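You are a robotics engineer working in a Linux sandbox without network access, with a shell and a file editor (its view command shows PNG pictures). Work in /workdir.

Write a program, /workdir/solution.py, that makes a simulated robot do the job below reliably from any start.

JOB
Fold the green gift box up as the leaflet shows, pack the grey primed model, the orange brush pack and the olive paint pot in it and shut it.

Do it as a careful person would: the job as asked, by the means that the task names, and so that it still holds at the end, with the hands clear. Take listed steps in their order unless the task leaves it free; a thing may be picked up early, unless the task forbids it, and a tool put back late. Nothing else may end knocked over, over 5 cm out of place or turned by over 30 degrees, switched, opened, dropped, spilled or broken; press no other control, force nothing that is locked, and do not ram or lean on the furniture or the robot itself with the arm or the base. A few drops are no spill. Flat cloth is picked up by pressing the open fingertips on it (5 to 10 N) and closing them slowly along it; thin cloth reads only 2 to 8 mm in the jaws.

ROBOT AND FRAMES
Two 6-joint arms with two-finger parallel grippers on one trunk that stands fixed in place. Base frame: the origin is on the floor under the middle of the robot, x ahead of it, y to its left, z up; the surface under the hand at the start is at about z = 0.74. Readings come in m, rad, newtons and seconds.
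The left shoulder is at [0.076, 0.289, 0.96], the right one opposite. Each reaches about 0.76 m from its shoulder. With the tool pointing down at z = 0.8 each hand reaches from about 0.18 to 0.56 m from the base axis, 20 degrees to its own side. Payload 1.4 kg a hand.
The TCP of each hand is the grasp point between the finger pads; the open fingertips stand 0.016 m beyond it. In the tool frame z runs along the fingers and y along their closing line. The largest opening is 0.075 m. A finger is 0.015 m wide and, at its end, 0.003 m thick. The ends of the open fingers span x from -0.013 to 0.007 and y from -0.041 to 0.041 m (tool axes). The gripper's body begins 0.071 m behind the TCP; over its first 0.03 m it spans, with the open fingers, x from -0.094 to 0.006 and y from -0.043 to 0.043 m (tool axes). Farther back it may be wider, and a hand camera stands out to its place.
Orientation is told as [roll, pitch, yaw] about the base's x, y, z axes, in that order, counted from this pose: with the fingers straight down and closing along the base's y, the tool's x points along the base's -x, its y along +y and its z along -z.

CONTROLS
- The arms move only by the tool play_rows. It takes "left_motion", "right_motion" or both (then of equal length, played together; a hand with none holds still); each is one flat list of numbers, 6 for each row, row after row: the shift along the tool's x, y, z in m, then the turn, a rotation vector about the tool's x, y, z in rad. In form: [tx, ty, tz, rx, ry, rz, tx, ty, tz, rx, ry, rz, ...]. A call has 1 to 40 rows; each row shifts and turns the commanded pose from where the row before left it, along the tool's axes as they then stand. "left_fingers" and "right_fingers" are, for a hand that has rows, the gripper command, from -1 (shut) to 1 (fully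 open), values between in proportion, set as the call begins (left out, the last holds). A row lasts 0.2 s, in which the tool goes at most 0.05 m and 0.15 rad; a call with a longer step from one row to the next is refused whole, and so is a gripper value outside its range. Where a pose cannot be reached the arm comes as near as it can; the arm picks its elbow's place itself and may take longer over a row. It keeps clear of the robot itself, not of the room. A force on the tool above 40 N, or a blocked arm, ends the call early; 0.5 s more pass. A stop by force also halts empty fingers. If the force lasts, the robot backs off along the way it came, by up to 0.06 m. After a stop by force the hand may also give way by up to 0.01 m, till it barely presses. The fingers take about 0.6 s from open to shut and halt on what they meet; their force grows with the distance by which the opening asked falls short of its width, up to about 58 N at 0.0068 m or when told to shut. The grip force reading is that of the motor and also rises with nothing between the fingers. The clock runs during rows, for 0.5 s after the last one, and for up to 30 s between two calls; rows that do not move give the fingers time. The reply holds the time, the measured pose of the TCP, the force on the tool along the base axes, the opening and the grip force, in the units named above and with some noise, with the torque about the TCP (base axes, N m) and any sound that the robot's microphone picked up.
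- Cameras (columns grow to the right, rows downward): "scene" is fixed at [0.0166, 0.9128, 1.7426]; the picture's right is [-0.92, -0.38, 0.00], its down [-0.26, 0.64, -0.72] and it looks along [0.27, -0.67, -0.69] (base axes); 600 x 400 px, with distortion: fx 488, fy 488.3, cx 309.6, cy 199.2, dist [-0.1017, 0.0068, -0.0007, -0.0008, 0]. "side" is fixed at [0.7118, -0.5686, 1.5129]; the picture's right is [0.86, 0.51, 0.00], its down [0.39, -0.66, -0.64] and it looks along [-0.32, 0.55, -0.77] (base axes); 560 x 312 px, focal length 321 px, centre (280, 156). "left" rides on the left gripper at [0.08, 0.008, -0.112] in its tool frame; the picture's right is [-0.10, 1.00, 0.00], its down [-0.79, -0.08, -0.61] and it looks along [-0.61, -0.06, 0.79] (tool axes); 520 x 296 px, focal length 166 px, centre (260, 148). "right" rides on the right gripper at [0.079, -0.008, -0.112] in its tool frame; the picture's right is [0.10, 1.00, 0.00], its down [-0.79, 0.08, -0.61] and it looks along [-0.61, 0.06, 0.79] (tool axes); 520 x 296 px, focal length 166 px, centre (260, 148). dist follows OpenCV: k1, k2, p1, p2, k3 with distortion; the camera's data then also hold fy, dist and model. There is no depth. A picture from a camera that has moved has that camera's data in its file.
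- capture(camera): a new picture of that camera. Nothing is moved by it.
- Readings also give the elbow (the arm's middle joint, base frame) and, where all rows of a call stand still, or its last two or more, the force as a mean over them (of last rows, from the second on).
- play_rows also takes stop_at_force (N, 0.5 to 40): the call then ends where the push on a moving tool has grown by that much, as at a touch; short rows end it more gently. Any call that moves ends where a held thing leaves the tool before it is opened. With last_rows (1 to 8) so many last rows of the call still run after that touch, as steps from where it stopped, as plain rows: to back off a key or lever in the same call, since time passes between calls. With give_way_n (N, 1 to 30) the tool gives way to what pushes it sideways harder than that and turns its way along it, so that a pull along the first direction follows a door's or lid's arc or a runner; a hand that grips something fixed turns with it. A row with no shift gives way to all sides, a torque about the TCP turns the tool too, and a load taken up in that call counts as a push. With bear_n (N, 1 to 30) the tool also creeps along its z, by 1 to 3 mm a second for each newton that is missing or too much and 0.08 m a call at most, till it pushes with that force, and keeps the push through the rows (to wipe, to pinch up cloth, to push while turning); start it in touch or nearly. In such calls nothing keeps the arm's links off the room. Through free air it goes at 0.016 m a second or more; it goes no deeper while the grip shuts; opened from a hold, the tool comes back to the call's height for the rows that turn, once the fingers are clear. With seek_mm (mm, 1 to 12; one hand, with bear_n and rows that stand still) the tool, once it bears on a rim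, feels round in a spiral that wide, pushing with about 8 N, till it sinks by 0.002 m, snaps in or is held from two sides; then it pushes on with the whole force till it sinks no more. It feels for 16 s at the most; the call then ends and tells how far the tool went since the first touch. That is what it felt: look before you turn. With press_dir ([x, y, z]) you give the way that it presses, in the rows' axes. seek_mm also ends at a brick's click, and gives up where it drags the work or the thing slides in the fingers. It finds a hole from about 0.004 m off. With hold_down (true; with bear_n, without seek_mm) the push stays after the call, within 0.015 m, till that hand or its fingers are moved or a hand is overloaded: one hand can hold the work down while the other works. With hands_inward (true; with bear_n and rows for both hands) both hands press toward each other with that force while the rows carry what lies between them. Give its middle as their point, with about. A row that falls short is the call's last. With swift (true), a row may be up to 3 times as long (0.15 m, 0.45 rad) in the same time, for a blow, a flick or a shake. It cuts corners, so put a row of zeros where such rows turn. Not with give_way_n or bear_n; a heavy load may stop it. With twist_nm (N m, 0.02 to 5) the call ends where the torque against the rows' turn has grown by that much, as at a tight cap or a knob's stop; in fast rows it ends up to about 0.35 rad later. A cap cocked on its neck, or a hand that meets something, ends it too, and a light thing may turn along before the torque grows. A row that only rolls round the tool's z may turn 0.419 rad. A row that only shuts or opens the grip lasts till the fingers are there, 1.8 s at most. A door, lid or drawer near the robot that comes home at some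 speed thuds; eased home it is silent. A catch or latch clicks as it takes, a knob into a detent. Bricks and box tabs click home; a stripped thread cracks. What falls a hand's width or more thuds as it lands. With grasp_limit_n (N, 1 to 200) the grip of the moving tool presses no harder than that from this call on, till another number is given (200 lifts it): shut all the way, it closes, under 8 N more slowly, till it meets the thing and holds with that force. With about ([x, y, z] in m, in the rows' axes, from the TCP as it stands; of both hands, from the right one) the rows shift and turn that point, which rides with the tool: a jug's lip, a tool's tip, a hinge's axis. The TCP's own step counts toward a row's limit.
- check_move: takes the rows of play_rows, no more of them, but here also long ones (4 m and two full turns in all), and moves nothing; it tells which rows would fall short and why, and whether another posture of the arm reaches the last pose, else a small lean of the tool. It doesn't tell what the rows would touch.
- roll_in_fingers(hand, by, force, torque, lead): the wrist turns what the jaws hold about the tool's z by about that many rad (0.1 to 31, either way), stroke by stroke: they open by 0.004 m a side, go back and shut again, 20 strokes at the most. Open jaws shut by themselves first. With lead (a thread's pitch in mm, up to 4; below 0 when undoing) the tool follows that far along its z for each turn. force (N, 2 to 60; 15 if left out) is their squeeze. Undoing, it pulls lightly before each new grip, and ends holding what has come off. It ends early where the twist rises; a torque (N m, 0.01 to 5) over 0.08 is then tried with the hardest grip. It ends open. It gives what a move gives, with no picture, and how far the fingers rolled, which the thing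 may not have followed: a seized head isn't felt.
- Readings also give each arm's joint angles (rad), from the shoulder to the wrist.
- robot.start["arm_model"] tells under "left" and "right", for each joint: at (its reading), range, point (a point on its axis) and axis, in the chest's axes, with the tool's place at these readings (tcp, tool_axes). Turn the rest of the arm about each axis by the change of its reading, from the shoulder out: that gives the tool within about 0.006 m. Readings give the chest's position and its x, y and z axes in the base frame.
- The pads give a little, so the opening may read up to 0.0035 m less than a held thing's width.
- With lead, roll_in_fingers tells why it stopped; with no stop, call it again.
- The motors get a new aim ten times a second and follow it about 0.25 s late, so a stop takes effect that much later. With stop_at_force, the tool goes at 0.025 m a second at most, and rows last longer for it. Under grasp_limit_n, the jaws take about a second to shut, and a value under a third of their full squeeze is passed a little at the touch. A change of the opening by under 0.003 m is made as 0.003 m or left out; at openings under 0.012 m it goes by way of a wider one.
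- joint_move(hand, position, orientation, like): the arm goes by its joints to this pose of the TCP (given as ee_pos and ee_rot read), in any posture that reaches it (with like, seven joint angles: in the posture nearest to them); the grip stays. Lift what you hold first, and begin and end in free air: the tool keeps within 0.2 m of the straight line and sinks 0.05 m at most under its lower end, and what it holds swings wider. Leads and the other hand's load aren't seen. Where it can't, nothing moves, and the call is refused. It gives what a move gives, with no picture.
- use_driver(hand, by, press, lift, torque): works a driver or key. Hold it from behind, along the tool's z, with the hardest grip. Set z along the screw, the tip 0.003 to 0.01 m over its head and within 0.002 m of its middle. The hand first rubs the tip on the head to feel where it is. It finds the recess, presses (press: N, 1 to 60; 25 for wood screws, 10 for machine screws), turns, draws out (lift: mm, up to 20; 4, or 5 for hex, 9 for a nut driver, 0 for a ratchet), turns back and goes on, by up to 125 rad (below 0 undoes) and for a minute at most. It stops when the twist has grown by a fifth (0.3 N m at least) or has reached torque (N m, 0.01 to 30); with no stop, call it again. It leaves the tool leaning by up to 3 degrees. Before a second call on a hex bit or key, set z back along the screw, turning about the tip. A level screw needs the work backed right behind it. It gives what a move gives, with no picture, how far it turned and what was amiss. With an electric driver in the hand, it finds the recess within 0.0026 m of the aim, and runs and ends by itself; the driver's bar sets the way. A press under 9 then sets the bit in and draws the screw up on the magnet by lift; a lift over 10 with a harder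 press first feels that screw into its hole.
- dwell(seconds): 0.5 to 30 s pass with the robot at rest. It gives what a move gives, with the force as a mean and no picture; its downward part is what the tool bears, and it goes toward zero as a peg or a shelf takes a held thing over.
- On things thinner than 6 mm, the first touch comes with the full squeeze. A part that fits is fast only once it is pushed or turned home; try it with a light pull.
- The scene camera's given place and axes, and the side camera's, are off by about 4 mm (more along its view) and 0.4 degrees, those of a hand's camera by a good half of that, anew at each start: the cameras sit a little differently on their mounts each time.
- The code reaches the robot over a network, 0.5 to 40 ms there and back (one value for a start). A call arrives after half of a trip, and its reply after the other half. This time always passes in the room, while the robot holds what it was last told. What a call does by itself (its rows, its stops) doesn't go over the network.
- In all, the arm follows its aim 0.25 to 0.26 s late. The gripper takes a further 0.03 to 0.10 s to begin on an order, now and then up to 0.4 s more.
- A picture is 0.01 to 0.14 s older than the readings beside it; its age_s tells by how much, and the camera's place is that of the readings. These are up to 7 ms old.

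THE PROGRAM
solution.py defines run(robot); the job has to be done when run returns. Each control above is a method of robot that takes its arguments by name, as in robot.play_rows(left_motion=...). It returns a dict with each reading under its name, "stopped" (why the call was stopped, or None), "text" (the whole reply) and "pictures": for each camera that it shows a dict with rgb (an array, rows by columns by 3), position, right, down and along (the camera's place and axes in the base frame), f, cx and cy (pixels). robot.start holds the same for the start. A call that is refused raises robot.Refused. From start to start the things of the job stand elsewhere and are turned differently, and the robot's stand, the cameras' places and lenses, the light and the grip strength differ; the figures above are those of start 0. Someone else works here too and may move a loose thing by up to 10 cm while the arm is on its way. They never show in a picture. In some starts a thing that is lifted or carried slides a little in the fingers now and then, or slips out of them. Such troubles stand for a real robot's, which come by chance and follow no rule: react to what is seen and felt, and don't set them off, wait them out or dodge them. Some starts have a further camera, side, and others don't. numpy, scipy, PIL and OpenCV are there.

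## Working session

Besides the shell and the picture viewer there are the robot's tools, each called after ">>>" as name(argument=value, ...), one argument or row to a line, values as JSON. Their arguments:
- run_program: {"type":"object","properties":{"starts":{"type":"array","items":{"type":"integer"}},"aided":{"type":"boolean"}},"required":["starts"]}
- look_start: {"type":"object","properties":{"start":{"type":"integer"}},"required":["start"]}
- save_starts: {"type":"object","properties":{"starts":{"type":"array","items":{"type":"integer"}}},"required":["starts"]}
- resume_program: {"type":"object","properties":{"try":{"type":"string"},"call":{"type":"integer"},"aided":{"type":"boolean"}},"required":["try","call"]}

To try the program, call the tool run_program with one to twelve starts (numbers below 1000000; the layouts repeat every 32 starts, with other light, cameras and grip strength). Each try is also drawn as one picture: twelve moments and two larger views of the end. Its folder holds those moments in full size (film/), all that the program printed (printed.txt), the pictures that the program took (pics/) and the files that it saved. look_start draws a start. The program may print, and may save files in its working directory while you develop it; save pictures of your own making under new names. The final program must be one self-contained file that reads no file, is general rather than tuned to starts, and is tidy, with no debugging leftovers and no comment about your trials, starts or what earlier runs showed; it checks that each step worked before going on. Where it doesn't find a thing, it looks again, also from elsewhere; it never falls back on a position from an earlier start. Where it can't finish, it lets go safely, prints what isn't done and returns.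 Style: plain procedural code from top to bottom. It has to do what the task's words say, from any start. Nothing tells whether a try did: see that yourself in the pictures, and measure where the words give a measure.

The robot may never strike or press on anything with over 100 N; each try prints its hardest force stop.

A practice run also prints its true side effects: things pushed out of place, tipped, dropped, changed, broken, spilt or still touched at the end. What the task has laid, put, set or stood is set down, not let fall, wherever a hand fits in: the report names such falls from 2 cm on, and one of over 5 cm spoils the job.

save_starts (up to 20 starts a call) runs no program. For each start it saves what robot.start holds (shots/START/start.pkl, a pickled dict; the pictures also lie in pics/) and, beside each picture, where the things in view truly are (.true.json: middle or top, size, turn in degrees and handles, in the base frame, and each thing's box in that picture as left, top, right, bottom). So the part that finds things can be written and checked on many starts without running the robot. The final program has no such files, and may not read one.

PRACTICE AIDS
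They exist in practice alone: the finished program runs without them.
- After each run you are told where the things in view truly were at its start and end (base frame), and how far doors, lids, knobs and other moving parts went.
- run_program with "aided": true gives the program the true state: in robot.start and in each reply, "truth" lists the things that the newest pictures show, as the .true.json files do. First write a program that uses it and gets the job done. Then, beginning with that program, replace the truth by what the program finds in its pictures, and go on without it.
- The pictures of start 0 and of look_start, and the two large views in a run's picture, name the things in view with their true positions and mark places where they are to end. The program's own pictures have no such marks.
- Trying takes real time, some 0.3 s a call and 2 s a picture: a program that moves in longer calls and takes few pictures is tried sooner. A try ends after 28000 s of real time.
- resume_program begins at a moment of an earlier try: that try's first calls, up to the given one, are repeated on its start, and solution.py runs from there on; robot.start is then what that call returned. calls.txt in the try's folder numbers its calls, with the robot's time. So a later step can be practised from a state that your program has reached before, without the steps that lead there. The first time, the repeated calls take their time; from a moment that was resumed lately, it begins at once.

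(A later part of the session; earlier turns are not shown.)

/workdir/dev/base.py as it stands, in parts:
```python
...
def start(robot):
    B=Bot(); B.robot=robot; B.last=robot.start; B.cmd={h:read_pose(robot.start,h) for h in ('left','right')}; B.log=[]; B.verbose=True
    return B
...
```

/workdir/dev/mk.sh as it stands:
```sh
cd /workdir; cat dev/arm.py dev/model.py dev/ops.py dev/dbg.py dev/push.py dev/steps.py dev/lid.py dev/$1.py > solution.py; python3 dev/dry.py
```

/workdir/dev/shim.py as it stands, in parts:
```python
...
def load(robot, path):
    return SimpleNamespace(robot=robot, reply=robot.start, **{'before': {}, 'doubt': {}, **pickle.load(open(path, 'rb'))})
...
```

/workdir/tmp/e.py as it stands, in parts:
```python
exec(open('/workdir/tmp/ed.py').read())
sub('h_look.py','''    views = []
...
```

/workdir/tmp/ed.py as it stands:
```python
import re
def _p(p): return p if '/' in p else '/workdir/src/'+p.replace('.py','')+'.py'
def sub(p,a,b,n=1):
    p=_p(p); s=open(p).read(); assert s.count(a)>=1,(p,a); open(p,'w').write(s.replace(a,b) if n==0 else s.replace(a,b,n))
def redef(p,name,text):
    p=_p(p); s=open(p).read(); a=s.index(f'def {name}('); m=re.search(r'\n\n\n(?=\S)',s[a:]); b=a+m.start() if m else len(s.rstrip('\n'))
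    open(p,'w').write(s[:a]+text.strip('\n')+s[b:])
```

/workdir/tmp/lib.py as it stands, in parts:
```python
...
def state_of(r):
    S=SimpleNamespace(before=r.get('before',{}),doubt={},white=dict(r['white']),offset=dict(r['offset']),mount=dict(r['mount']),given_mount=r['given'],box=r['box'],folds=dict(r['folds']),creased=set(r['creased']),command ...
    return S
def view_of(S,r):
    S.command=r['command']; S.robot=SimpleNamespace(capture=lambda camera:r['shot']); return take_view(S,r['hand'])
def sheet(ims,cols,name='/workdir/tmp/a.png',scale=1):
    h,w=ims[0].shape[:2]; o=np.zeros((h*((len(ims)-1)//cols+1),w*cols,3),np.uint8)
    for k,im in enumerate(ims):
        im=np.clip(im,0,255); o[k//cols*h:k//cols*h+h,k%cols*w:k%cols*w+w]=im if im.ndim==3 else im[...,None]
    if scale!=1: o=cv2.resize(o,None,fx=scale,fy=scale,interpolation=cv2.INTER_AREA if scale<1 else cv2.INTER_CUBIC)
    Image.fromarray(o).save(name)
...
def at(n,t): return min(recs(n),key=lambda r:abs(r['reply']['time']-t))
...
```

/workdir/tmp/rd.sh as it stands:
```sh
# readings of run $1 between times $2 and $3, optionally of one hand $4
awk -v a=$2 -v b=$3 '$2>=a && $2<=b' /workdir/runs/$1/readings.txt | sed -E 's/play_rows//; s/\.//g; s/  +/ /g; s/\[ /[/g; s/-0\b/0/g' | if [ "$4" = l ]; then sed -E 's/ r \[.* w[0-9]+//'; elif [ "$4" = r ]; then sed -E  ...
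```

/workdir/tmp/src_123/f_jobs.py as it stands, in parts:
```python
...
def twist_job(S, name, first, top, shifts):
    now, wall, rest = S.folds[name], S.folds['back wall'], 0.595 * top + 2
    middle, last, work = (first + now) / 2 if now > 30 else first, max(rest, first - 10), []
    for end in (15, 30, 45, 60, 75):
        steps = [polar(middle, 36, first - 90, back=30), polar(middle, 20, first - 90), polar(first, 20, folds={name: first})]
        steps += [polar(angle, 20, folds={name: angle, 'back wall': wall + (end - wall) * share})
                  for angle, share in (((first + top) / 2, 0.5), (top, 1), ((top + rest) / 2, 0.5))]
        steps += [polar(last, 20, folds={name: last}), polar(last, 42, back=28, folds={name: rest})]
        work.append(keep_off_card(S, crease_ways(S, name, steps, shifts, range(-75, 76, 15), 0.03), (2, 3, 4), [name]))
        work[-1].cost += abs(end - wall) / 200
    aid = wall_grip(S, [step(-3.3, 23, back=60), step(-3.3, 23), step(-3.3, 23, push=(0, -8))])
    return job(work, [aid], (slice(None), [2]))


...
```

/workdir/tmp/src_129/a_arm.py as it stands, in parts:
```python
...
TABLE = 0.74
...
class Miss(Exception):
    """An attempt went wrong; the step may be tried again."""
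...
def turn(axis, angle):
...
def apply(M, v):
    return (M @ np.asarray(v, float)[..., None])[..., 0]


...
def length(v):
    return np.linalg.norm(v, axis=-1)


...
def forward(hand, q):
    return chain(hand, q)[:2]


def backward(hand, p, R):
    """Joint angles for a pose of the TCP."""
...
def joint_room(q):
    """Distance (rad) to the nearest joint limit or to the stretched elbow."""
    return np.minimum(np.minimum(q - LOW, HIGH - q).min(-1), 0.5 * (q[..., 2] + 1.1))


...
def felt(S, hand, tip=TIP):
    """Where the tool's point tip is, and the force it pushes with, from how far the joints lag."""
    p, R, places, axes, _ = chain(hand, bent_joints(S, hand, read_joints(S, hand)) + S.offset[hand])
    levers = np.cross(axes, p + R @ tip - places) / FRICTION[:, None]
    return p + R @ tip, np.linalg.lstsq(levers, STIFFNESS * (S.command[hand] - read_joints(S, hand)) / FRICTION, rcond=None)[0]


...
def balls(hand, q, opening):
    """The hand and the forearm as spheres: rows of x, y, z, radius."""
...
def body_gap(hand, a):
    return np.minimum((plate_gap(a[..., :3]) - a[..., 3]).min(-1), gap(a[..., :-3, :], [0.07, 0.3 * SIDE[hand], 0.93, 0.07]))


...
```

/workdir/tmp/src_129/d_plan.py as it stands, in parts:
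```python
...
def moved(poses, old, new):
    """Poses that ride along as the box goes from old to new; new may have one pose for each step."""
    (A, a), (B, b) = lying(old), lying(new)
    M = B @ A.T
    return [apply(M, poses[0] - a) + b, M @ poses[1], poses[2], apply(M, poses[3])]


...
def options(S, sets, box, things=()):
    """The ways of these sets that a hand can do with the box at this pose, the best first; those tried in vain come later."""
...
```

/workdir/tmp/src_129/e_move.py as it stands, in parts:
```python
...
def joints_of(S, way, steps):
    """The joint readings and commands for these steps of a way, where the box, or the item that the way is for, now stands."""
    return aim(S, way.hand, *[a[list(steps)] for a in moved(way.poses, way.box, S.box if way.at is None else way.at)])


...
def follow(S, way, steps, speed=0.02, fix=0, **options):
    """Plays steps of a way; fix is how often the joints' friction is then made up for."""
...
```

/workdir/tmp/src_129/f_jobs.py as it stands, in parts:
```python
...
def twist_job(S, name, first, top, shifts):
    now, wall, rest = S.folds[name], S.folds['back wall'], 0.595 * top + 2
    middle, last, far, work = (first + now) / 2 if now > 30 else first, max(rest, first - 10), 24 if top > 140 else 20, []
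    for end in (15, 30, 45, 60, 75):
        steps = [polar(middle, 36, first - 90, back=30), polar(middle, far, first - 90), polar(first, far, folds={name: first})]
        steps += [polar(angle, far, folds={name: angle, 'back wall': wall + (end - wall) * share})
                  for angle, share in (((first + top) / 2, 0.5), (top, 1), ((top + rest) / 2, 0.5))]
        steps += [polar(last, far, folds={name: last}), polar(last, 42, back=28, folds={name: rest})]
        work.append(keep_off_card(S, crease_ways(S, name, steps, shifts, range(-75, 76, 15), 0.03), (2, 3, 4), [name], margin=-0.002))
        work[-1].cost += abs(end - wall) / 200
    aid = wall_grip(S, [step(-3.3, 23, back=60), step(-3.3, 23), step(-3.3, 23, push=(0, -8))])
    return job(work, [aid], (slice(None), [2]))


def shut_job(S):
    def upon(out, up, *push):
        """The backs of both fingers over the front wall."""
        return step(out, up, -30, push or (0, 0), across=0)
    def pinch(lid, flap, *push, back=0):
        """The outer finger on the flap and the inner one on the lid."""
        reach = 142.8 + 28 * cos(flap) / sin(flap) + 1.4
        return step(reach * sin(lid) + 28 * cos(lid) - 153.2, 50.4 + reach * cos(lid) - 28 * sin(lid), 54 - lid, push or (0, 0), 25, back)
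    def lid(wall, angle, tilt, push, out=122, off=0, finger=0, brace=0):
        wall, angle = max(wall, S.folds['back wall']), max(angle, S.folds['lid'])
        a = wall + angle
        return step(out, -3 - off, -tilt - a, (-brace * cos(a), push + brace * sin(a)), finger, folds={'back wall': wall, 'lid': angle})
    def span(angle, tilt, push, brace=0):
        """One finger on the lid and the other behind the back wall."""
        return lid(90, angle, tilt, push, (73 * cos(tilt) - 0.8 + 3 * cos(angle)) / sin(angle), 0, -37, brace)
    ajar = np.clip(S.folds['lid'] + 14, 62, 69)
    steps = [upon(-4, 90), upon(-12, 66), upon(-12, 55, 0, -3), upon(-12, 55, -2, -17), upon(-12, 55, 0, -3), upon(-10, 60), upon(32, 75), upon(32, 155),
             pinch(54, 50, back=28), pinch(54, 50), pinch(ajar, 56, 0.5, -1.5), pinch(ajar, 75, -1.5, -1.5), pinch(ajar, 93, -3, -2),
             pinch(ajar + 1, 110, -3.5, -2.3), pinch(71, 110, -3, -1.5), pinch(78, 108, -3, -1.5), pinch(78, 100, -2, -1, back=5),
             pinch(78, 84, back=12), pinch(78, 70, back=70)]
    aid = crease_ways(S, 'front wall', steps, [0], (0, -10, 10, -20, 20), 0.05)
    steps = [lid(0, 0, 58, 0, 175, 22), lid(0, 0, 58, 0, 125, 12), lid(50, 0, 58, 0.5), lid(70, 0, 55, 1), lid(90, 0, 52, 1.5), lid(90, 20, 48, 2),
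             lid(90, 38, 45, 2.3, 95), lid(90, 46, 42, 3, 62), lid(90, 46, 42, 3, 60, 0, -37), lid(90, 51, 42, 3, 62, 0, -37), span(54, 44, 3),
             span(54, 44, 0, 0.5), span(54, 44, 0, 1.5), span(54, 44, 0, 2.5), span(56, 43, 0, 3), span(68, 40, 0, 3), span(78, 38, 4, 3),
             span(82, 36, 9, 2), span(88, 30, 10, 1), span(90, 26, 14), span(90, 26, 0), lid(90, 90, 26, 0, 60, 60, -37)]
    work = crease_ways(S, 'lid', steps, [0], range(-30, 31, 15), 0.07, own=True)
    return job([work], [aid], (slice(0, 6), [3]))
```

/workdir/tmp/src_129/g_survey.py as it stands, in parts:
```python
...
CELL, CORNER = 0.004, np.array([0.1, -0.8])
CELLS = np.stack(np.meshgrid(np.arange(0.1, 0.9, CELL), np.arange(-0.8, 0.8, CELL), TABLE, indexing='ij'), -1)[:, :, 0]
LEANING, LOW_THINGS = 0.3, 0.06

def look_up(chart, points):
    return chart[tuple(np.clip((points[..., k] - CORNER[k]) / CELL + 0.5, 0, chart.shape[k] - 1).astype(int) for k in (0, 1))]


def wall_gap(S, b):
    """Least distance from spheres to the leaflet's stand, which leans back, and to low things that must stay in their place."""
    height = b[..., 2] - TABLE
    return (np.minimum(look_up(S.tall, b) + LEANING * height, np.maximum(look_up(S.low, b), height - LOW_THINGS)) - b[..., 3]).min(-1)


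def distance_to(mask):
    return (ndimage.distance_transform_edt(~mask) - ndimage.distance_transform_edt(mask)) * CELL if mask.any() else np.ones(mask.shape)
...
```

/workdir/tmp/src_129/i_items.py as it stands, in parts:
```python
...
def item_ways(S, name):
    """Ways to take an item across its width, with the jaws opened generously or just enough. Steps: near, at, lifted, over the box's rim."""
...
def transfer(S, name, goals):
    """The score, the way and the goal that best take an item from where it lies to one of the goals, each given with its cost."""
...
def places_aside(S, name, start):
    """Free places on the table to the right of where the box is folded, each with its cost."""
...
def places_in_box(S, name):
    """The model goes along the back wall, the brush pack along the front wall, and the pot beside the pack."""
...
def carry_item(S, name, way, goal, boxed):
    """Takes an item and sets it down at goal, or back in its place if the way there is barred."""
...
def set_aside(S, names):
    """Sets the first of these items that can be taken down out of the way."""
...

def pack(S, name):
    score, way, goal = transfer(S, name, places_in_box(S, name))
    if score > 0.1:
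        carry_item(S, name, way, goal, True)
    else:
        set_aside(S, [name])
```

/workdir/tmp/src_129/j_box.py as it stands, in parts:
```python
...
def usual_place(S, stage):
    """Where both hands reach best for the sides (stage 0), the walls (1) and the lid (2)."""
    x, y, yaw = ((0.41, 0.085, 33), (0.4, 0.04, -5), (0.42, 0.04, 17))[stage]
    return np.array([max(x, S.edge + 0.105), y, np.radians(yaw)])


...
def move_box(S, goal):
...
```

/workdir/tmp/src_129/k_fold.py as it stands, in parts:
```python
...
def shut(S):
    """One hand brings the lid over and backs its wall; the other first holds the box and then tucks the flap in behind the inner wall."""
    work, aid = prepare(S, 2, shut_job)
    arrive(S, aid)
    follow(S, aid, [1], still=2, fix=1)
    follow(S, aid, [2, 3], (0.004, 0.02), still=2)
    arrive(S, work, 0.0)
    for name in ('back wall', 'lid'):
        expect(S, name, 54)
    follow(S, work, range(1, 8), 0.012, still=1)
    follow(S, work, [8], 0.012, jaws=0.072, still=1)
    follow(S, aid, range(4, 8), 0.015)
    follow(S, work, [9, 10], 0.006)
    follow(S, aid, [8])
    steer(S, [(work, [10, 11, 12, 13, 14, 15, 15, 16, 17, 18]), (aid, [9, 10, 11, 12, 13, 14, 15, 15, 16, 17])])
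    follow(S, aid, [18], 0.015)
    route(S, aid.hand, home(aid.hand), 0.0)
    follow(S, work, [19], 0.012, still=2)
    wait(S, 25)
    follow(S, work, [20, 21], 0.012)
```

```bash
cd /workdir; sed -n '/## 8/,/## 10/p' runs/129_start126/log.txt | cut -c1-150 | tail -32; cat tmp/rd.sh; awk '$2>1414 && $2<1470' runs/129_start126/readings.txt | cut -c1-125 | sed 's/play_rows//; s/\.//3g'
```

```text
1242s twist flap 120 0
1242s   best_place 0.79 [0.42  0.04  0.297]
1242s move_box [0.42  0.04  0.297]
1247s   glance 138/160 [-0.5 -3.3 -0.4]
1260s   look box 0.419 0.040 17 off [ 4.4 -3.   0.1] NB=88 FB=88 FW=92 BW=14 LID=3 NW=93 FWi=94 FL=-1 wt79
1260s   prepare l49:0.80 r17:0.80
1264s   glance 165/214 [ 0.8 -2.3 -0.1]
1294s   look box 0.417 0.041 18 off [ 4.1 -3.6 -0.2] NB=89 FB=88 FW=92(90) BW=14 LID=3(6) NW=92 FWi=93 FL=61 wt79
1294s ## 9 pack_items call 613 real 1505
1294s lock
1294s push_down -4 25
1294s   prepare r2:0.67
1314s   look box 0.418 0.041 18 off [ 4.6 -3.8 -0.1] NB=88 FB=88 FW=85(89) BW=14 LID=3(6) NW=92 FWi=94 FL=61 wt91
1314s carry_item model [0.392 0.065 0.312] True
1320s   sight_item 2 [ 0.489 -0.28  -1.053]
1321s   sight_item 9 [ 0.487 -0.285 -0.975]
1336s   glance 146/226 [-0.2  0.4  0.1]
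1342s   sight_item 7 [0.397 0.07  0.309]
1348s   look box 0.418 0.041 18 off [ 4.8 -4.4 -0.2] NB=88 FB=88 FW=85(89) BW=14 LID=4(6) NW=92 FWi=93 FL=61 wt91
1348s carry_item brush pack [0.406 0.008 0.311] True
1352s   sight_item 7 [ 0.319 -0.269  0.939]
1354s   sight_item 2 [ 0.318 -0.267  0.941]
1368s   glance 118/204 [-1.1  1.2  0.1]
1375s   sight_item 3 [0.409 0.009 0.311]
1380s   look box 0.417 0.041 18 off [ 4.2 -4.4 -0.3] NB=88 FB=89 FW=90 BW=14 LID=3(6) NW=92 FWi=93 FL=61 wt91
1380s carry_item paint pot [0.478 0.033 1.008] True
1384s   sight_item 6 [ 0.411 -0.296  0.   ]
1386s   sight_item 1 [ 0.41  -0.297  0.   ]
1400s   glance 87/155 [-1.  -0.   0.3]
1407s   sight_item 4 [0.474 0.035 1.008]
1414s   look box 0.418 0.040 18 off [ 4.8 -4.6 -0.3] NB=88 FB=88 FW=85(89) BW=14 LID=3(6) NW=93 FWi=93 FL=61 wt91
1414s ## 10 shut_box call 694 real 1612
# readings of run $1 between times $2 and $3, optionally of one hand $4
awk -v a=$2 -v b=$3 '$2>=a && $2<=b' /workdir/runs/$1/readings.txt | sed -E 's/play_rows//; s/\.//g; s/  +/ /g; s/\[ /[/g; s/-0\b/0/g' | if [ "$4" = l ]; then sed -E 's/ r \[.* w[0-9]+//'; elif [ "$4" = r ]; then sed -E 's/ l \[.* r \[/ [/'; else cat; fi | cut -c1-110
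695 1419.6  l [322. 231 961] F[ 1  0 -0] w00 r [436 -40 851] F[1 1 1] w504 
696 1420.9  l [322. 231 961] F[-0  0  1] w00 r [434 -33 828] F[ 0 -0  0] w504 
697 1421.7  l [322. 231 961] F[0 1 0] w00 r [434 -33 825] F[-2  0 -2] w504 
698 1425.0  l [322. 231 961] F[-0 -0 -1] w00 r [430 -37 811] F[ 2 -1 20] w501 
699 1429.2  l [317. 337 794] F[ 0  0 -1] w00 r [430 -37 811] F[ 2 -0 19] w501 
700 1437.7  l [406.  77 854] F[0 0 2] w00 r [429 -37 811] F[ 2 -0 19] w501 
701 1439.2  l [398. 104 827] F[0 0 3] w720 r [429 -37 811] F[ 1 -0 18] w501 
702 1443.1  l [398. 104 827] F[-1 -1  3] w720 r [447 -74 911] F[-1  1 -2] w504 
703 1444.0  l [400.  98 827] F[-1  4  7] w717 r [447 -74 911] F[ 1  0 -1] w504 
704 1447.3  l [400.  98 827] F[-1  1  8] w717 r [424  -7 915] F[-8 -5 -2] w504 
705 1449.0  l [400.  98 826] F[-1  1  6] w717 r [430  -3 894] F[5 4 2] w504 
706 1450.1  l [400.  98 826] F[-2  2  9] w717 r [430  -4 890] F[1 0 1] w504 
707 1451.6  l [400.  98 826] F[-3  2  9] w717 r [433 -16 859] F[2 1 1] w504 
708 1452.5  l [401.  98 825] F[-2  3 11] w714 r [432 -15 861] F[ 1 -0  0] w504 
709 1454.0  l [401.  98 825] F[-2  3 13] w714 r [427  -1 865] F[ 0 -2  1] w504 
710 1454.9  l [401.  98 825] F[-2  4 14] w714 r [427   0 865] F[-0 -2  2] w504 
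711 1456.2  l [401.  98 825] F[-3  5 15] w714 r [424   9 861] F[-2 -5  2] w504 
712 1457.1  l [401.  98 825] F[-3  5 14] w714 r [424   9 858] F[6 2 2] w504 
713 1458.2  l [400.  97 825] F[-3  7 14] w714 r [423  12 855] F[-1 -4  2] w507 
714 1459.2  l [400.  97 825] F[-3  5 15] w714 r [423  12 850] F[ 2 -2  1] w507 
715 1460.8  l [402.  95 824] F[-5  7 20] w714 r [426   8 837] F[ 1 -1  1] w498 
716 1461.7  l [402.  95 824] F[-5  9 20] w714 r [426   7 837] F[ 1 -1  1] w498 
717 1462.8  l [404.  93 824] F[-5  7 21] w714 r [430   1 827] F[ 1 -2  1] w498 
718 1463.7  l [404.  93 824] F[-4  9 21] w714 r [430   1 826] F[ 2 -2  2] w498 
719 1465.2  l [403.  93 820] F[-7 11 29] w711 r [430   1 825] F[ 2 -2  1] w498 
720 1466.1  l [403.  92 820] F[-5 13 31] w711 r [430   1 825] F[ 1 -4  1] w498 
721 1467.6  l [403.  87 829] F[-0  0  0] w720 r [432  -3 828] F[-0 -0  2] w498 
722 1468.4 joint_move l [403.  88 829] F[ 3 -0 -2] w720 r [432  -3 828] F[-1 -0  0] w498 
723 1469.1 joint_move l [402.  88 829] F[-1  0 -1] w720 r [432  -3 828] F[ 0  1 -0] w498 
```

```bash
cd /workdir; cat > tmp/sh.py <<'E'
import re,sys,glob,numpy as np
for d in sys.argv[1:]:
    log=open(f'/workdir/runs/{d}/log.txt').read()
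    if '## 10' not in log: continue
    part=log.split('## 10')[1]; m=re.search(r'(\d+)s   prepare (l\S+) (r\S+)',part)
    if not m: continue
    t0=int(m.group(1)); rows=[]
    for l in open(f'/workdir/runs/{d}/readings.txt'):
        n=[float(x) for x in re.findall(r'-?\d+\.?\d*',l)]
        if n[1]>t0: rows.append(n)
    k=next(i for i,n in enumerate(rows) if n[8]>70 and n[4]<850)
    R=np.array([n[:16] for n in rows[k:k+23]]); R=R[[0,2,6,8,10,12,14,16,18,20][:1+(len(R)-1)//2]]
    print(d[4:],m.group(2),' '.join(f"{r[3]-R[0,3]:.0f},{r[4]-R[0,4]:.0f}/{r[6]:.0f},{r[7]:.0f}".replace('-0','0') for r in R))
E
python3 tmp/sh.py $(cd runs; ls -d 129_start* 123_start{37,39,52,66,70,83})
```

```text
start37 l2:0.80 0,0/0,3 -4,-8/1,3 -2,-13/0,1 -3,-12/0,0 -2,-12/0,-1 -2,-12/2,0 -5,-20/2,1 -4,-23/2,2 -4,-32/3,6 -4,-47/2,7
start39 l2:0.80 0,0/0,3 -8,0/3,6 -1,-19/1,0 -4,-15/0,-1 -4,-14/1,-1 -3,-14/1,-1 -5,-20/2,1 -5,-26/3,0 -5,-37/3,5 -5,-50/1,6
start52 l2:0.63 0,0/0,3 -5,-8/0,2 -8,-11/1,0 -8,-11/2,0 -8,-9/2,0 -8,-9/2,-1 -9,-19/3,1 -10,-22/4,2 -10,-33/3,4 -9,-48/1,6
start66 l2:0.80 0,0/-1,2 -6,-7/1,4 -9,-8/0,0 -9,-8/1,1 -9,-10/0,0 -9,-10/1,0 -11,-19/2,1 -11,-22/2,2 -12,-33/3,5 -11,-47/1,7
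start70 l2:0.80 0,0/-1,2 -7,-9/2,2 -6,-9/1,0 -7,-8/1,0 -7,-8/2,-1 -7,-9/3,-1 -8,-18/1,-1 -8,-20/3,1 -10,-31/3,5 -8,-44/1,6
start83 l2:0.80 0,0/1,4 -6,-9/1,2 -4,-12/2,2 -3,-14/2,4 -3,-14/2,4 -4,-15/4,5 -11,-16/4,8 -12,-16/4,9 -13,-16/6,15 -16,-18/7,19
start118 l2:0.54 0,0/0,3 -6,-2/3,8 -6,-3/2,8 -4,-7/5,11 -4,-7/3,11 -5,-7/5,11 -8,-33/2,5 -3,-36/1,0 -3,-40/1,5 0,-50/2,8
start119 l2:0.80 0,0/-1,3 -5,-8/0,3 -3,-13/-1,0 -3,-12/0,-1 -4,-12/1,-3 -3,-12/2,-2 -5,-17/2,1 -6,-23/2,1 -7,-33/4,5 -6,-46/1,6
start121 l1:0.80 0,0/0,2 -6,-10/1,2 -5,-12/0,-1 -5,-11/0,-1 -5,-11/3,0 -5,-12/4,1 -8,-19/3,2 -9,-22/2,2 -9,-32/3,7 -11,-45/2,8
start122 l1:0.80 0,0/-1,2 -6,-7/0,3 -7,-11/0,1 -8,-11/1,0 -8,-11/2,0 -8,-11/4,1 -10,-21/3,3 -10,-23/4,3 -10,-35/5,7 -11,-47/2,7
start123 l2:0.80 0,0/0,2 -7,-6/1,1 -4,-11/-1,0 -6,-9/1,0 -6,-9/0,1 -4,-11/2,0 -7,-20/3,1 -8,-21/2,1 -8,-32/3,5 -7,-45/0,6
start124 l2:0.53 0,0/-1,3 -6,-7/2,2 -5,-11/0,0 -6,-9/1,-2 -5,-8/1,-2 -5,-8/3,0 -8,-16/3,2 -7,-20/3,3 -9,-31/4,5 -6,-45/1,5
start126 l2:0.61 0,0/0,3 -6,0/4,7 -6,-1/2,9 -6,-2/3,13 -6,-2/5,15 -7,-2/7,14 -9,-3/7,20 -11,-3/7,21 -11,-7/11,29 -17,2/0,0
start96 l2:0.80 0,0/0,3 -7,-8/0,2 -6,-11/-1,0 -6,-9/2,0 -6,-9/2,1 -5,-10/2,0 -7,-17/4,3 -8,-22/3,3 -8,-33/5,5 -7,-46/1,5
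start97 l2:0.72 0,0/0,3 -5,-6/2,4 -5,-9/0,1 -6,-10/1,0 -5,-10/2,-1 -6,-9/3,0 -7,-18/3,2 -7,-20/4,3 -9,-32/4,4 -9,-40/3,9
start99 l2:0.80 0,0/0,2 -6,-6/0,0 -8,-10/1,-1 -6,-10/1,0 -6,-10/1,1 -5,-11/2,0 -7,-19/2,1 -8,-23/3,2 -10,-33/3,5 -9,-46/2,7
```

```bash
cd /workdir; cat > tmp/sh2.py <<'E'
exec(open('/workdir/tmp/lib.py').read())
import re
for d in sys.argv[1:]:
    log=open(f'/workdir/runs/{d}/log.txt').read()
    if '## 10' not in log: continue
    part=log.split('## 10')[1]; m=re.search(r'(\d+)s   prepare l(\d+)\S+ r(\d+)',part); t0=int(m.group(1)); rows=[]
    S=SimpleNamespace(**pickle.load(open(f'/workdir/runs/{d}/stage10.pkl','rb')))
    R=[r for r in (pickle.load(open(f,'rb')) for f in sorted(glob.glob(f'/workdir/runs/{d}/views/*.pkl'))[-14:]) if r['reply']['time']>t0+5]
    if 'move_box' in part[:m.start()]:
        if not R: continue
        S.box=R[0]['box']
    for l in open(f'/workdir/runs/{d}/readings.txt'):
        n=[float(x) for x in re.findall(r'-?\d+\.?\d*',l)]
        if n[1]>t0: rows.append(n)
    k=next(i for i,n in enumerate(rows) if n[8]>70 and n[4]<850)
    w=shut_job(S).work[0]; way=SimpleNamespace(hand='left',box=S.box,at=None,poses=[a[int(m.group(2))] for a in w.poses])
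    P=forward('left',joints_of(S,way,[7,8,10])[0])[0]; M=turn(2,S.box[2]); A=M@turn(0,np.radians(-44))
    print(d, *[((np.array(rows[k+j][2:5])+0.5-p*1e3)@A).round() for j,p in zip((-1,0,2),P)])
E
OMP_NUM_THREADS=1 python3 tmp/sh2.py $(cd runs; ls -d 129_start* 123_start{37,39,52,66,70,83})
```

```text
123_start37 [ -0. -14.   1.] [ -2. -13.  -0.] [-2. -5.  2.]
123_start39 [  3. -13.   0.] [  5. -14.   1.] [  5. -15.   5.]
123_start52 [ 2. -8.  1.] [ 3. -7.  1.] [ 1. -1.  3.]
123_start66 [  2. -10.   3.] [ 2. -8.  2.] [ 0. -1.  4.]
123_start70 [  1. -10.  -1.] [ 1. -7. -0.] [-2. -0. -1.]
123_start83 [  2. -19.   8.] [  3. -16.   5.] [ 2. -9.  5.]
129_start118 [  4. -11.  -0.] [  7. -16.   1.] [  6. -14.   6.]
129_start119 [  3. -12.   1.] [  1. -11.  -0.] [ 1. -4.  1.]
129_start121 [  2. -15.   1.] [  1. -10.   1.] [-1. -2.  1.]
129_start122 [  2. -12.   3.] [ 1. -8.  3.] [ 0. -3.  4.]
129_start123 [ -1. -11.   0.] [-0. -9. -0.] [-2. -4.  1.]
129_start124 [  4. -12.   0.] [  4. -10.  -2.] [ 3. -3. -0.]
129_start126 [  1. -13.   0.] [  2. -13.  -1.] [  2. -13.   6.]
129_start96 [  3. -11.   1.] [ 2. -9. -0.] [ 0. -3.  0.]
129_start97 [  2. -11.   1.] [ 2. -8. -0.] [ 2. -3.  2.]
129_start99 [  2. -13.   1.] [ 3. -9.  0.] [ 1. -4.  3.]
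```

```bash
cd /workdir; sh tmp/rd.sh 129_start126 1514 1556 | cut -d' ' -f2- | cut -c1-90; cat > tmp/t1.py <<'E'
exec(open('/workdir/tmp/lib.py').read())
S=SimpleNamespace(**pickle.load(open('/workdir/runs/129_start127/end.pkl','rb'))); name='paint pot'; S.tried=[]
print(S.items, S.edge, look_up(S.low,S.items[name]), look_up(S.tall,S.items[name]))
for ways in item_ways(S,name):
    o=options(S,[ways],ways.box,[]); print(len(o), o[0].score if o else 0)
    P=moved(ways.poses,ways.box,ways.box); pts,R,tips,F=P; q=backward('right',pts-apply(R,tips),R); jr=joint_room(q).min(-1); print('jr',jr.max(), (jr>0.1).sum())
    k=np.flatnonzero(jr>0.1); b=balls('right',q[k],ways.opening); print('body',body_gap('right',b).min(1).max(),'wall',wall_gap(S,b).min(1).max())
im=np.dstack([S.low<0,S.tall<0,0*S.low]).astype(np.uint8)*255; p=((S.items[name][:2]-CORNER)/CELL).astype(int); cv2.circle(im,(int(p[1]),int(p[0])),4,(0,0,255),-1)
r=at('129_start127',1565); v=view_of(state_of(r),r)
sheet([cv2.resize(im[::-1,::-1],(520,296)),v.rgb*1.2],2)
E
OMP_NUM_THREADS=1 python3 tmp/t1.py
```

```text
15152 l [412 59 859] F[-1 1 3] w00 r [439 -47 811] F[1 0 18] w493 
15167 l [413 82 844] F[-1 1 6] w720 r [439 -47 811] F[1 -2 20] w493 
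15206 l [412 85 840] F[1 -1 7] w720 r [455 -86 910] F[-4 0 -2] w496 
15215 l [414 78 831] F[0 0 5] w720 r [456 -86 910] F[-1 0 0] w496 
15246 l [414 79 831] F[0 -1 4] w720 r [433 -17 918] F[-3 -2 -2] w496 
15261 l [414 79 831] F[1 -1 4] w720 r [437 -14 891] F[0 0 1] w496 
15274 l [415 79 829] F[1 -1 7] w720 r [438 -16 887] F[4 5 1] w496 
15289 l [415 80 829] F[0 -2 5] w720 r [438 -27 859] F[2 2 1] w496 
15298 l [415 80 829] F[2 -2 6] w720 r [439 -25 863] F[0 0 0] w496 
15312 l [414 79 829] F[2 -1 6] w720 r [435 -2 869] F[3 2 0] w496 
15320 l [414 79 829] F[0 -2 6] w720 r [434 -7 866] F[-2 0 0] w496 
15332 l [414 78 829] F[3 -1 6] w720 r [431 4 859] F[-6 -4 -1] w496 
15341 l [414 79 830] F[1 -2 6] w720 r [432 0 858] F[-6 -3 -1] w496 
15352 l [414 78 829] F[1 0 6] w720 r [433 5 853] F[1 0 0] w496 
15361 l [414 78 829] F[0 0 6] w720 r [432 3 853] F[0 0 0] w496 
15374 l [415 73 827] F[-3 2 13] w720 r [432 -7 836] F[4 3 -1] w496 
15383 l [416 73 826] F[-3 3 14] w717 r [434 -7 837] F[-2 0 1] w496 
15394 l [416 73 825] F[-2 4 13] w717 r [437 -9 830] F[1 2 1] w496 
15403 l [415 73 825] F[-3 3 13] w717 r [437 -9 830] F[1 -1 2] w496 
15418 l [416 72 824] F[-8 8 24] w714 r [437 -9 829] F[1 0 1] w496 
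15427 l [416 72 822] F[-7 9 25] w714 r [438 -11 828] F[-1 0 4] w496 
15440 l [420 67 821] F[-6 6 23] w714 r [442 -16 828] F[1 1 0] w496 
15450 l [420 67 822] F[-5 4 23] w714 r [441 -16 828] F[2 3 1] w496 
15463 l [421 64 821] F[-5 4 22] w714 r [438 -39 830] F[-1 -2 0] w496 
15474 l [421 64 821] F[-4 4 22] w714 r [441 -34 835] F[2 1 0] w496 
15487 l [421 64 821] F[-5 5 21] w714 r [438 -59 887] F[2 1 0] w496 
15518 l [422 64 821] F[-4 4 23] w714 r [270 -422 1002] F[3 -1 2] w496 
15536 l [422 64 821] F[-5 3 22] w714 r [268 -422 1001] F[0 0 1] w00 
15553 l [419 66 812] F[-2 -1 25] w714 r [268 -422 1001] F[0 0 0] w00 
{'paint pot': array([ 0.282, -0.399,  0.   ])} 0.2200000000000001 0.028 0.5984647023843596
0 0
jr 0.7653047893826264 160
body 0.10462390797148138 wall 0.004
1 0.07107345700182806
jr 0.7653047893826264 160
body 0.10462390797148138 wall 0.004
```

View /workdir/tmp/a.png

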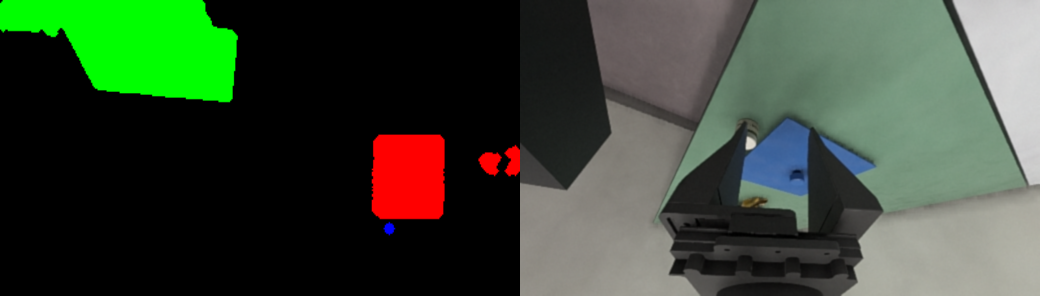

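```bash
cd /workdir; for s in 96 97 99 118 122; do echo == $s; sed -n '/## 8/,/## 9/p' runs/129_start$s/log.txt | grep -v 'glance\|best_place\|move_box\|let_go\|##' | sed -E 's/look box.*(BW=)/\1/; s/  +/ /g; s/ wt.*//; s/\[.*//' | cut -d' ' -f2- | tr '\n' ';' | cut -c1-900; echo; done; grep -c 'missed the card' runs/12[23]_start*/log.txt | grep -v ':0'
```

```text
== 96
twist far wing 105 0;BW=38 LID=0 FL=-1;prepare l0:0.80 r17:0.80;BW=38 LID=-0 FWi=53 FL=-1;twist far wing 157 20;prepare l3:0.60 r17:0.80;BW=32 LID=1 FWi=89 FL=-4(-1);twist near wing 105 0;BW=34 LID=-0 FWi=89 FL=-6(-1);prepare l51:0.80 r7:0.80;BW=31 LID=-2 NW=51 FWi=89 FL=-2;twist near wing 157 20;BW=30 LID=-2 NW=52 FWi=90 FL=-3;prepare l40:0.68 r8:0.80;!! Miss the fingers missed the card ;BW=23 LID=-2 NW=52 FWi=90 FL=-3;twist near wing 157 20;prepare l40:0.68 r18:0.80;BW=18 LID=-3(-0) NW=95 FWi=90 FL=-1;twist flap 120 0;prepare l5:0.80 r17:0.80;BW=20(16) LID=-5(-0) NW=94 FWi=90 FL=60;

== 97
twist far wing 105 0;BW=38 LID=-1 FL=1;prepare l0:0.80 r17:0.80;BW=36 LID=-1 FWi=53 FL=1;twist far wing 157 20;prepare l26:0.79 r17:0.80;BW=29 LID=-1 FWi=94 FL=-4(0);twist near wing 105 0;BW=29 LID=-2 FWi=93 FL=-1;prepare l52:0.62 r8:0.80;BW=28 LID=-2 NW=51 FWi=94 FL=-3(0);twist near wing 157 20;BW=28 LID=-3 NW=51 FWi=94 FL=1;prepare l17:0.76 r7:0.80;BW=19 LID=-4(-0) NW=89 FWi=94 FL=2;twist flap 120 0;BW=17 LID=-2 NW=89 FWi=94 FL=-1;prepare l5:0.80 r17:0.80;BW=17 LID=-3 NW=89 FWi=93 FL=60;

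== 99
twist far wing 105 0;BW=39 LID=-0 FL=-0;prepare l0:0.80 r8:0.80;BW=38 LID=-1 FWi=53 FL=-0;twist far wing 157 20;prepare l3:0.60 r17:0.80;!! Miss the fingers missed the card ;BW=34 LID=-3 FWi=52 FL=-2;twist far wing 157 20;prepare l4:0.80 r8:0.80;BW=28 LID=-4 FWi=93 FL=-3(-0);twist near wing 105 0;prepare l15:0.48 r17:0.80;BW=23(21) LID=-4(-0) NW=50 FWi=93 FL=-1;twist near wing 157 20;BW=22 LID=-3 NW=51 FWi=93 FL=-0;prepare l17:0.59 r8:0.80;BW=17(14) LID=-5(-1) NW=93 FWi=93 FL=2(-0);twist flap 120 0;prepare l6:0.79 r17:0.80;BW=16 LID=-4(-0) NW=93 FWi=92 FL=57;

== 118
twist far wing 105 0;BW=38 LID=-0 FL=-1;prepare l0:0.80 r17:0.80;BW=36 LID=1 FWi=51 FL=-5(-1);twist far wing 157 20;prepare l3:0.60 r7:0.62;!! Miss the fingers missed the card ;BW=33 LID=-2 FWi=52 FL=-2;twist far wing 157 20;prepare l4:0.80 r17:0.80;BW=27 LID=-2 FWi=93 FL=-4(-1);twist near wing 105 0;BW=27 LID=-3 FWi=92 FL=-1;prepare l52:0.80 r8:0.80;BW=26 LID=-3 NW=52 FWi=92 FL=-3;twist near wing 157 20;BW=26 LID=-3 NW=52 FWi=93 FL=-2;prepare l17:0.70 r7:0.80;BW=17 LID=-1 NW=94(92) FWi=93 FL=-1;twist flap 120 0;BW=18 LID=-4(-1) NW=95(92) FWi=93 FL=-1;prepare l5:0.80 r17:0.80;BW=17 LID=-4(-0) NW=94 FWi=92 FL=61;

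== 122
twist far wing 105 0;BW=38 LID=0 FL=-1;prepare l0:0.80 r17:0.80;BW=36 LID=-0 FWi=51 FL=-3(0);twist far wing 157 20;prepare l26:0.80 r7:0.80;BW=27 LID=0 FWi=94 FL=-2;twist near wing 105 0;BW=26 LID=1 FWi=94 FL=-2(0);prepare l52:0.79 r8:0.80;BW=26 LID=2 NW=52 FWi=93 FL=-3(0);twist near wing 157 20;BW=25 LID=2 NW=52 FWi=94 FL=-3(0);prepare l17:0.67 r8:0.80;!! Miss the fingers missed the card ;BW=21 LID=1 NW=52 FWi=94 FL=-4(0);twist near wing 157 20;prepare l61:0.60 r18:0.80;!! Miss the fingers missed the card ;BW=18 LID=1 NW=52 FWi=95 FL=-4(0);twist near wing 157 20;prepare l39:0.50 r7:0.45;BW=13 LID=3 NW=95 FWi=94 FL=-5(0);twist flap 120 0;BW=15 LID=-0 NW=94 FWi=95 FL=-5(0);prepare l5:0.80 r8:0.80;BW=16(12) LID=-3(3) NW=95 FWi=93 FL=65(60);

runs/122_start37/log.txt:6
runs/122_start40/log.txt:1
```

```bash
cd /workdir; python3 - <<'E'
exec(open('/workdir/tmp/ed.py').read())
sub('f_jobs','''middle, last, far, work = (first + now) / 2 if now > 30 else first, max(rest, first - 10), 24 if top > 140 else 20, []''','''middle, last, work = (first + now) / 2 if now > 30 else first, max(rest, first - 10), []''')
sub('f_jobs',', far,',', 20,',0)
sub('f_jobs','[name], margin=-0.002))','[name], margin=-0.005))')
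sub('f_jobs','lid(90, 46, 42, 3, 62), lid(90, 46, 42, 3, 60, 0, -37)','lid(90, 46, 42, 3, 56), lid(90, 46, 42, 3, 56, 0, -37)')
sub('k_fold','''    follow(S, work, [8], 0.012, jaws=0.072, still=1)
''','''    follow(S, work, [8], 0.012, 2, jaws=0.072, still=1)
''')
sub('k_fold','''    follow(S, work, [9, 10], 0.006)
''','''    follow(S, work, [9, 10], 0.006, still=1)
    if length(felt(S, work.hand, work.poses[2][10])[0] - work.poses[0][10]) > 0.011:
        raise Miss('the lid does not come down')
''')
sub('g_survey','''LEANING, LOW_THINGS = 0.3, 0.06''','''LEANING, LOW_THINGS = 0.3, (0.028, 0.06)''')
redef('g_survey','wall_gap','''
def wall_gap(S, b):
    """Least distance from spheres to the leaflet's stand, which leans back, and to low things that must stay in their place."""
    height, beside = b[..., 2] - TABLE, look_up(S.low, b)
    over = height - np.clip(LOW_THINGS[0] - beside, *LOW_THINGS)
    return (np.minimum(look_up(S.tall, b) + LEANING * height, np.maximum(beside, over)) - b[..., 3]).min(-1)
''')
redef('i_items','pack','''
def pack(S, name):
    """Puts an item into the box; where no hand reaches both, the box is first drawn back to its usual place or the item set elsewhere."""
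    score, way, goal = transfer(S, name, places_in_box(S, name))
    there = SimpleNamespace(**{**vars(S), 'box': usual_place(S, 2)})
    if score > 0.1:
        carry_item(S, name, way, goal, True)
    elif length((there.box - S.box)[:2]) > 0.015 and transfer(there, name, places_in_box(there, name))[0] > 0.2:
        move_box(S, there.box)
    else:
        set_aside(S, [name])
''')
E
cat > tmp/t1.py <<'E'
exec(open('/workdir/tmp/lib.py').read())
for s in (127,115):
    S=SimpleNamespace(**pickle.load(open(f'/workdir/runs/129_start{s}/end.pkl','rb'))); name='paint pot'; S.tried=[]
    there = SimpleNamespace(**{**vars(S), 'box': usual_place(S, 2)})
    print(S.items, S.box, transfer(S,name,places_in_box(S,name))[0], transfer(there,name,places_in_box(there,name))[0], transfer(S,name,places_aside(S,name,S.items[name]))[0])
E
OMP_NUM_THREADS=1 python3 tmp/t1.py; python3 - <<'E'
import glob,json
seen={}
for f in glob.glob('/workdir/shots/*/pics/*.true.json'):
    d=json.load(open(f))
    for t in (d if isinstance(d,list) else d['things']):
        if 'gift' not in t['name']: seen.setdefault(t['name'],t)
for n,t in seen.items(): print(n,{k:t[k] for k in t if k in('size','foot_top_z','handles','handle')})
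E
grep -h -B1 -A2 'out of reach' runs/129_start{118,121,115}/log.txt | cut -c1-240 | grep '>>'; grep -n "out of reach" runs/12[23]*/log.txt | grep '>>' | wc -l
```

```text
{'paint pot': array([ 0.282, -0.399,  0.   ])} [0.415 0.045 0.311] 0.8 0.8 0.8
{'paint pot': array([ 0.466, -0.341,  0.   ])} [ 0.459  0.111 -0.002] 0 0 0.8
grey primed model {'size': [0.05, 0.134, 0.033], 'foot_top_z': [0.74, 0.773]}
orange brush pack {'size': [0.1, 0.03, 0.02], 'foot_top_z': [0.74, 0.76]}
olive paint pot {'size': [0.032, 0.032, 0.033], 'foot_top_z': [0.74, 0.773]}
blue box lid {'size': [0.218, 0.218, 0.035], 'foot_top_z': [0.74, 0.775]}
  >> play_rows 782.9 right hand out of reach, approached as far as the arm can: row 1 (row 1: the arm can't take that pose from this posture; short by 0.0 m and 0.052 rad)
  >> play_rows 865.8 right hand out of reach, approached as far as the arm can: row 1 (row 1: the arm can't take that pose from this posture; short by 0.0 m and 0.052 rad)
  >> play_rows 1663.8 right hand out of reach, approached as far as the arm can: row 1 (row 1: the arm can't take that pose from this posture; short by 0.0 m and 0.052 rad)
3
```

```bash
cd /workdir; ls; wc -l src/*.py; cat mk.sh; ls tmp | head -100
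```

```text
dev
mk.sh
pics
runs
shots
solution.py
src
start0
tmp
   230 src/a_arm.py
    80 src/b_card.py
   228 src/c_eyes.py
   149 src/d_plan.py
   197 src/e_move.py
   177 src/f_jobs.py
   139 src/g_survey.py
   110 src/h_look.py
   219 src/i_items.py
   148 src/j_box.py
   282 src/k_fold.py
   111 src/l_main.py
  2070 total
cd /workdir; python3 - "$@" <<'P'
import glob,sys
s='\n\n'.join(open(f).read() for f in sorted(glob.glob('src/*.py')))
if len(sys.argv)>1: s+=open('dev/shim.py').read()+open(f'dev/{sys.argv[1]}.py').read()
open('solution.py','w').write(s); compile(s,'solution.py','exec')
P
a.png
a.txt
b.png
b.txt
cal.pkl
cal.py
cal2.py
cal3.py
crop.py
dry
e.py
e1.py
ed.py
edges.py
fake.py
fitcol.py
fitcol2.py
geo.py
k.py
kp.py
l.txt
lay0.png
lay1.png
lg.sh
lib.py
m.png
m1.txt
m2.txt
maps.py
o1
o1.txt
o2
o2.txt
ortho.py
ortho2.png
ortho3.py
ortho_raw.png
p1.py
p2.py
p3.py
p4.py
probe.pkl
probe2.pkl
rd.sh
reach.py
s0_left.png
s0_right.png
s0_scene.png
s0_side.png
scenes0.png
scenes1.png
sh.py
sh2.py
src_107
src_110
src_119
src_122
src_123
src_129
study.py
study2.py
study3.py
study4.py
survey_poses.py
t.py
t1.py
t10.py
t2.py
t3.py
t4.py
t5.py
t6.py
t7.py
t8.py
t9.py
u1.py
v.py
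why.py
```

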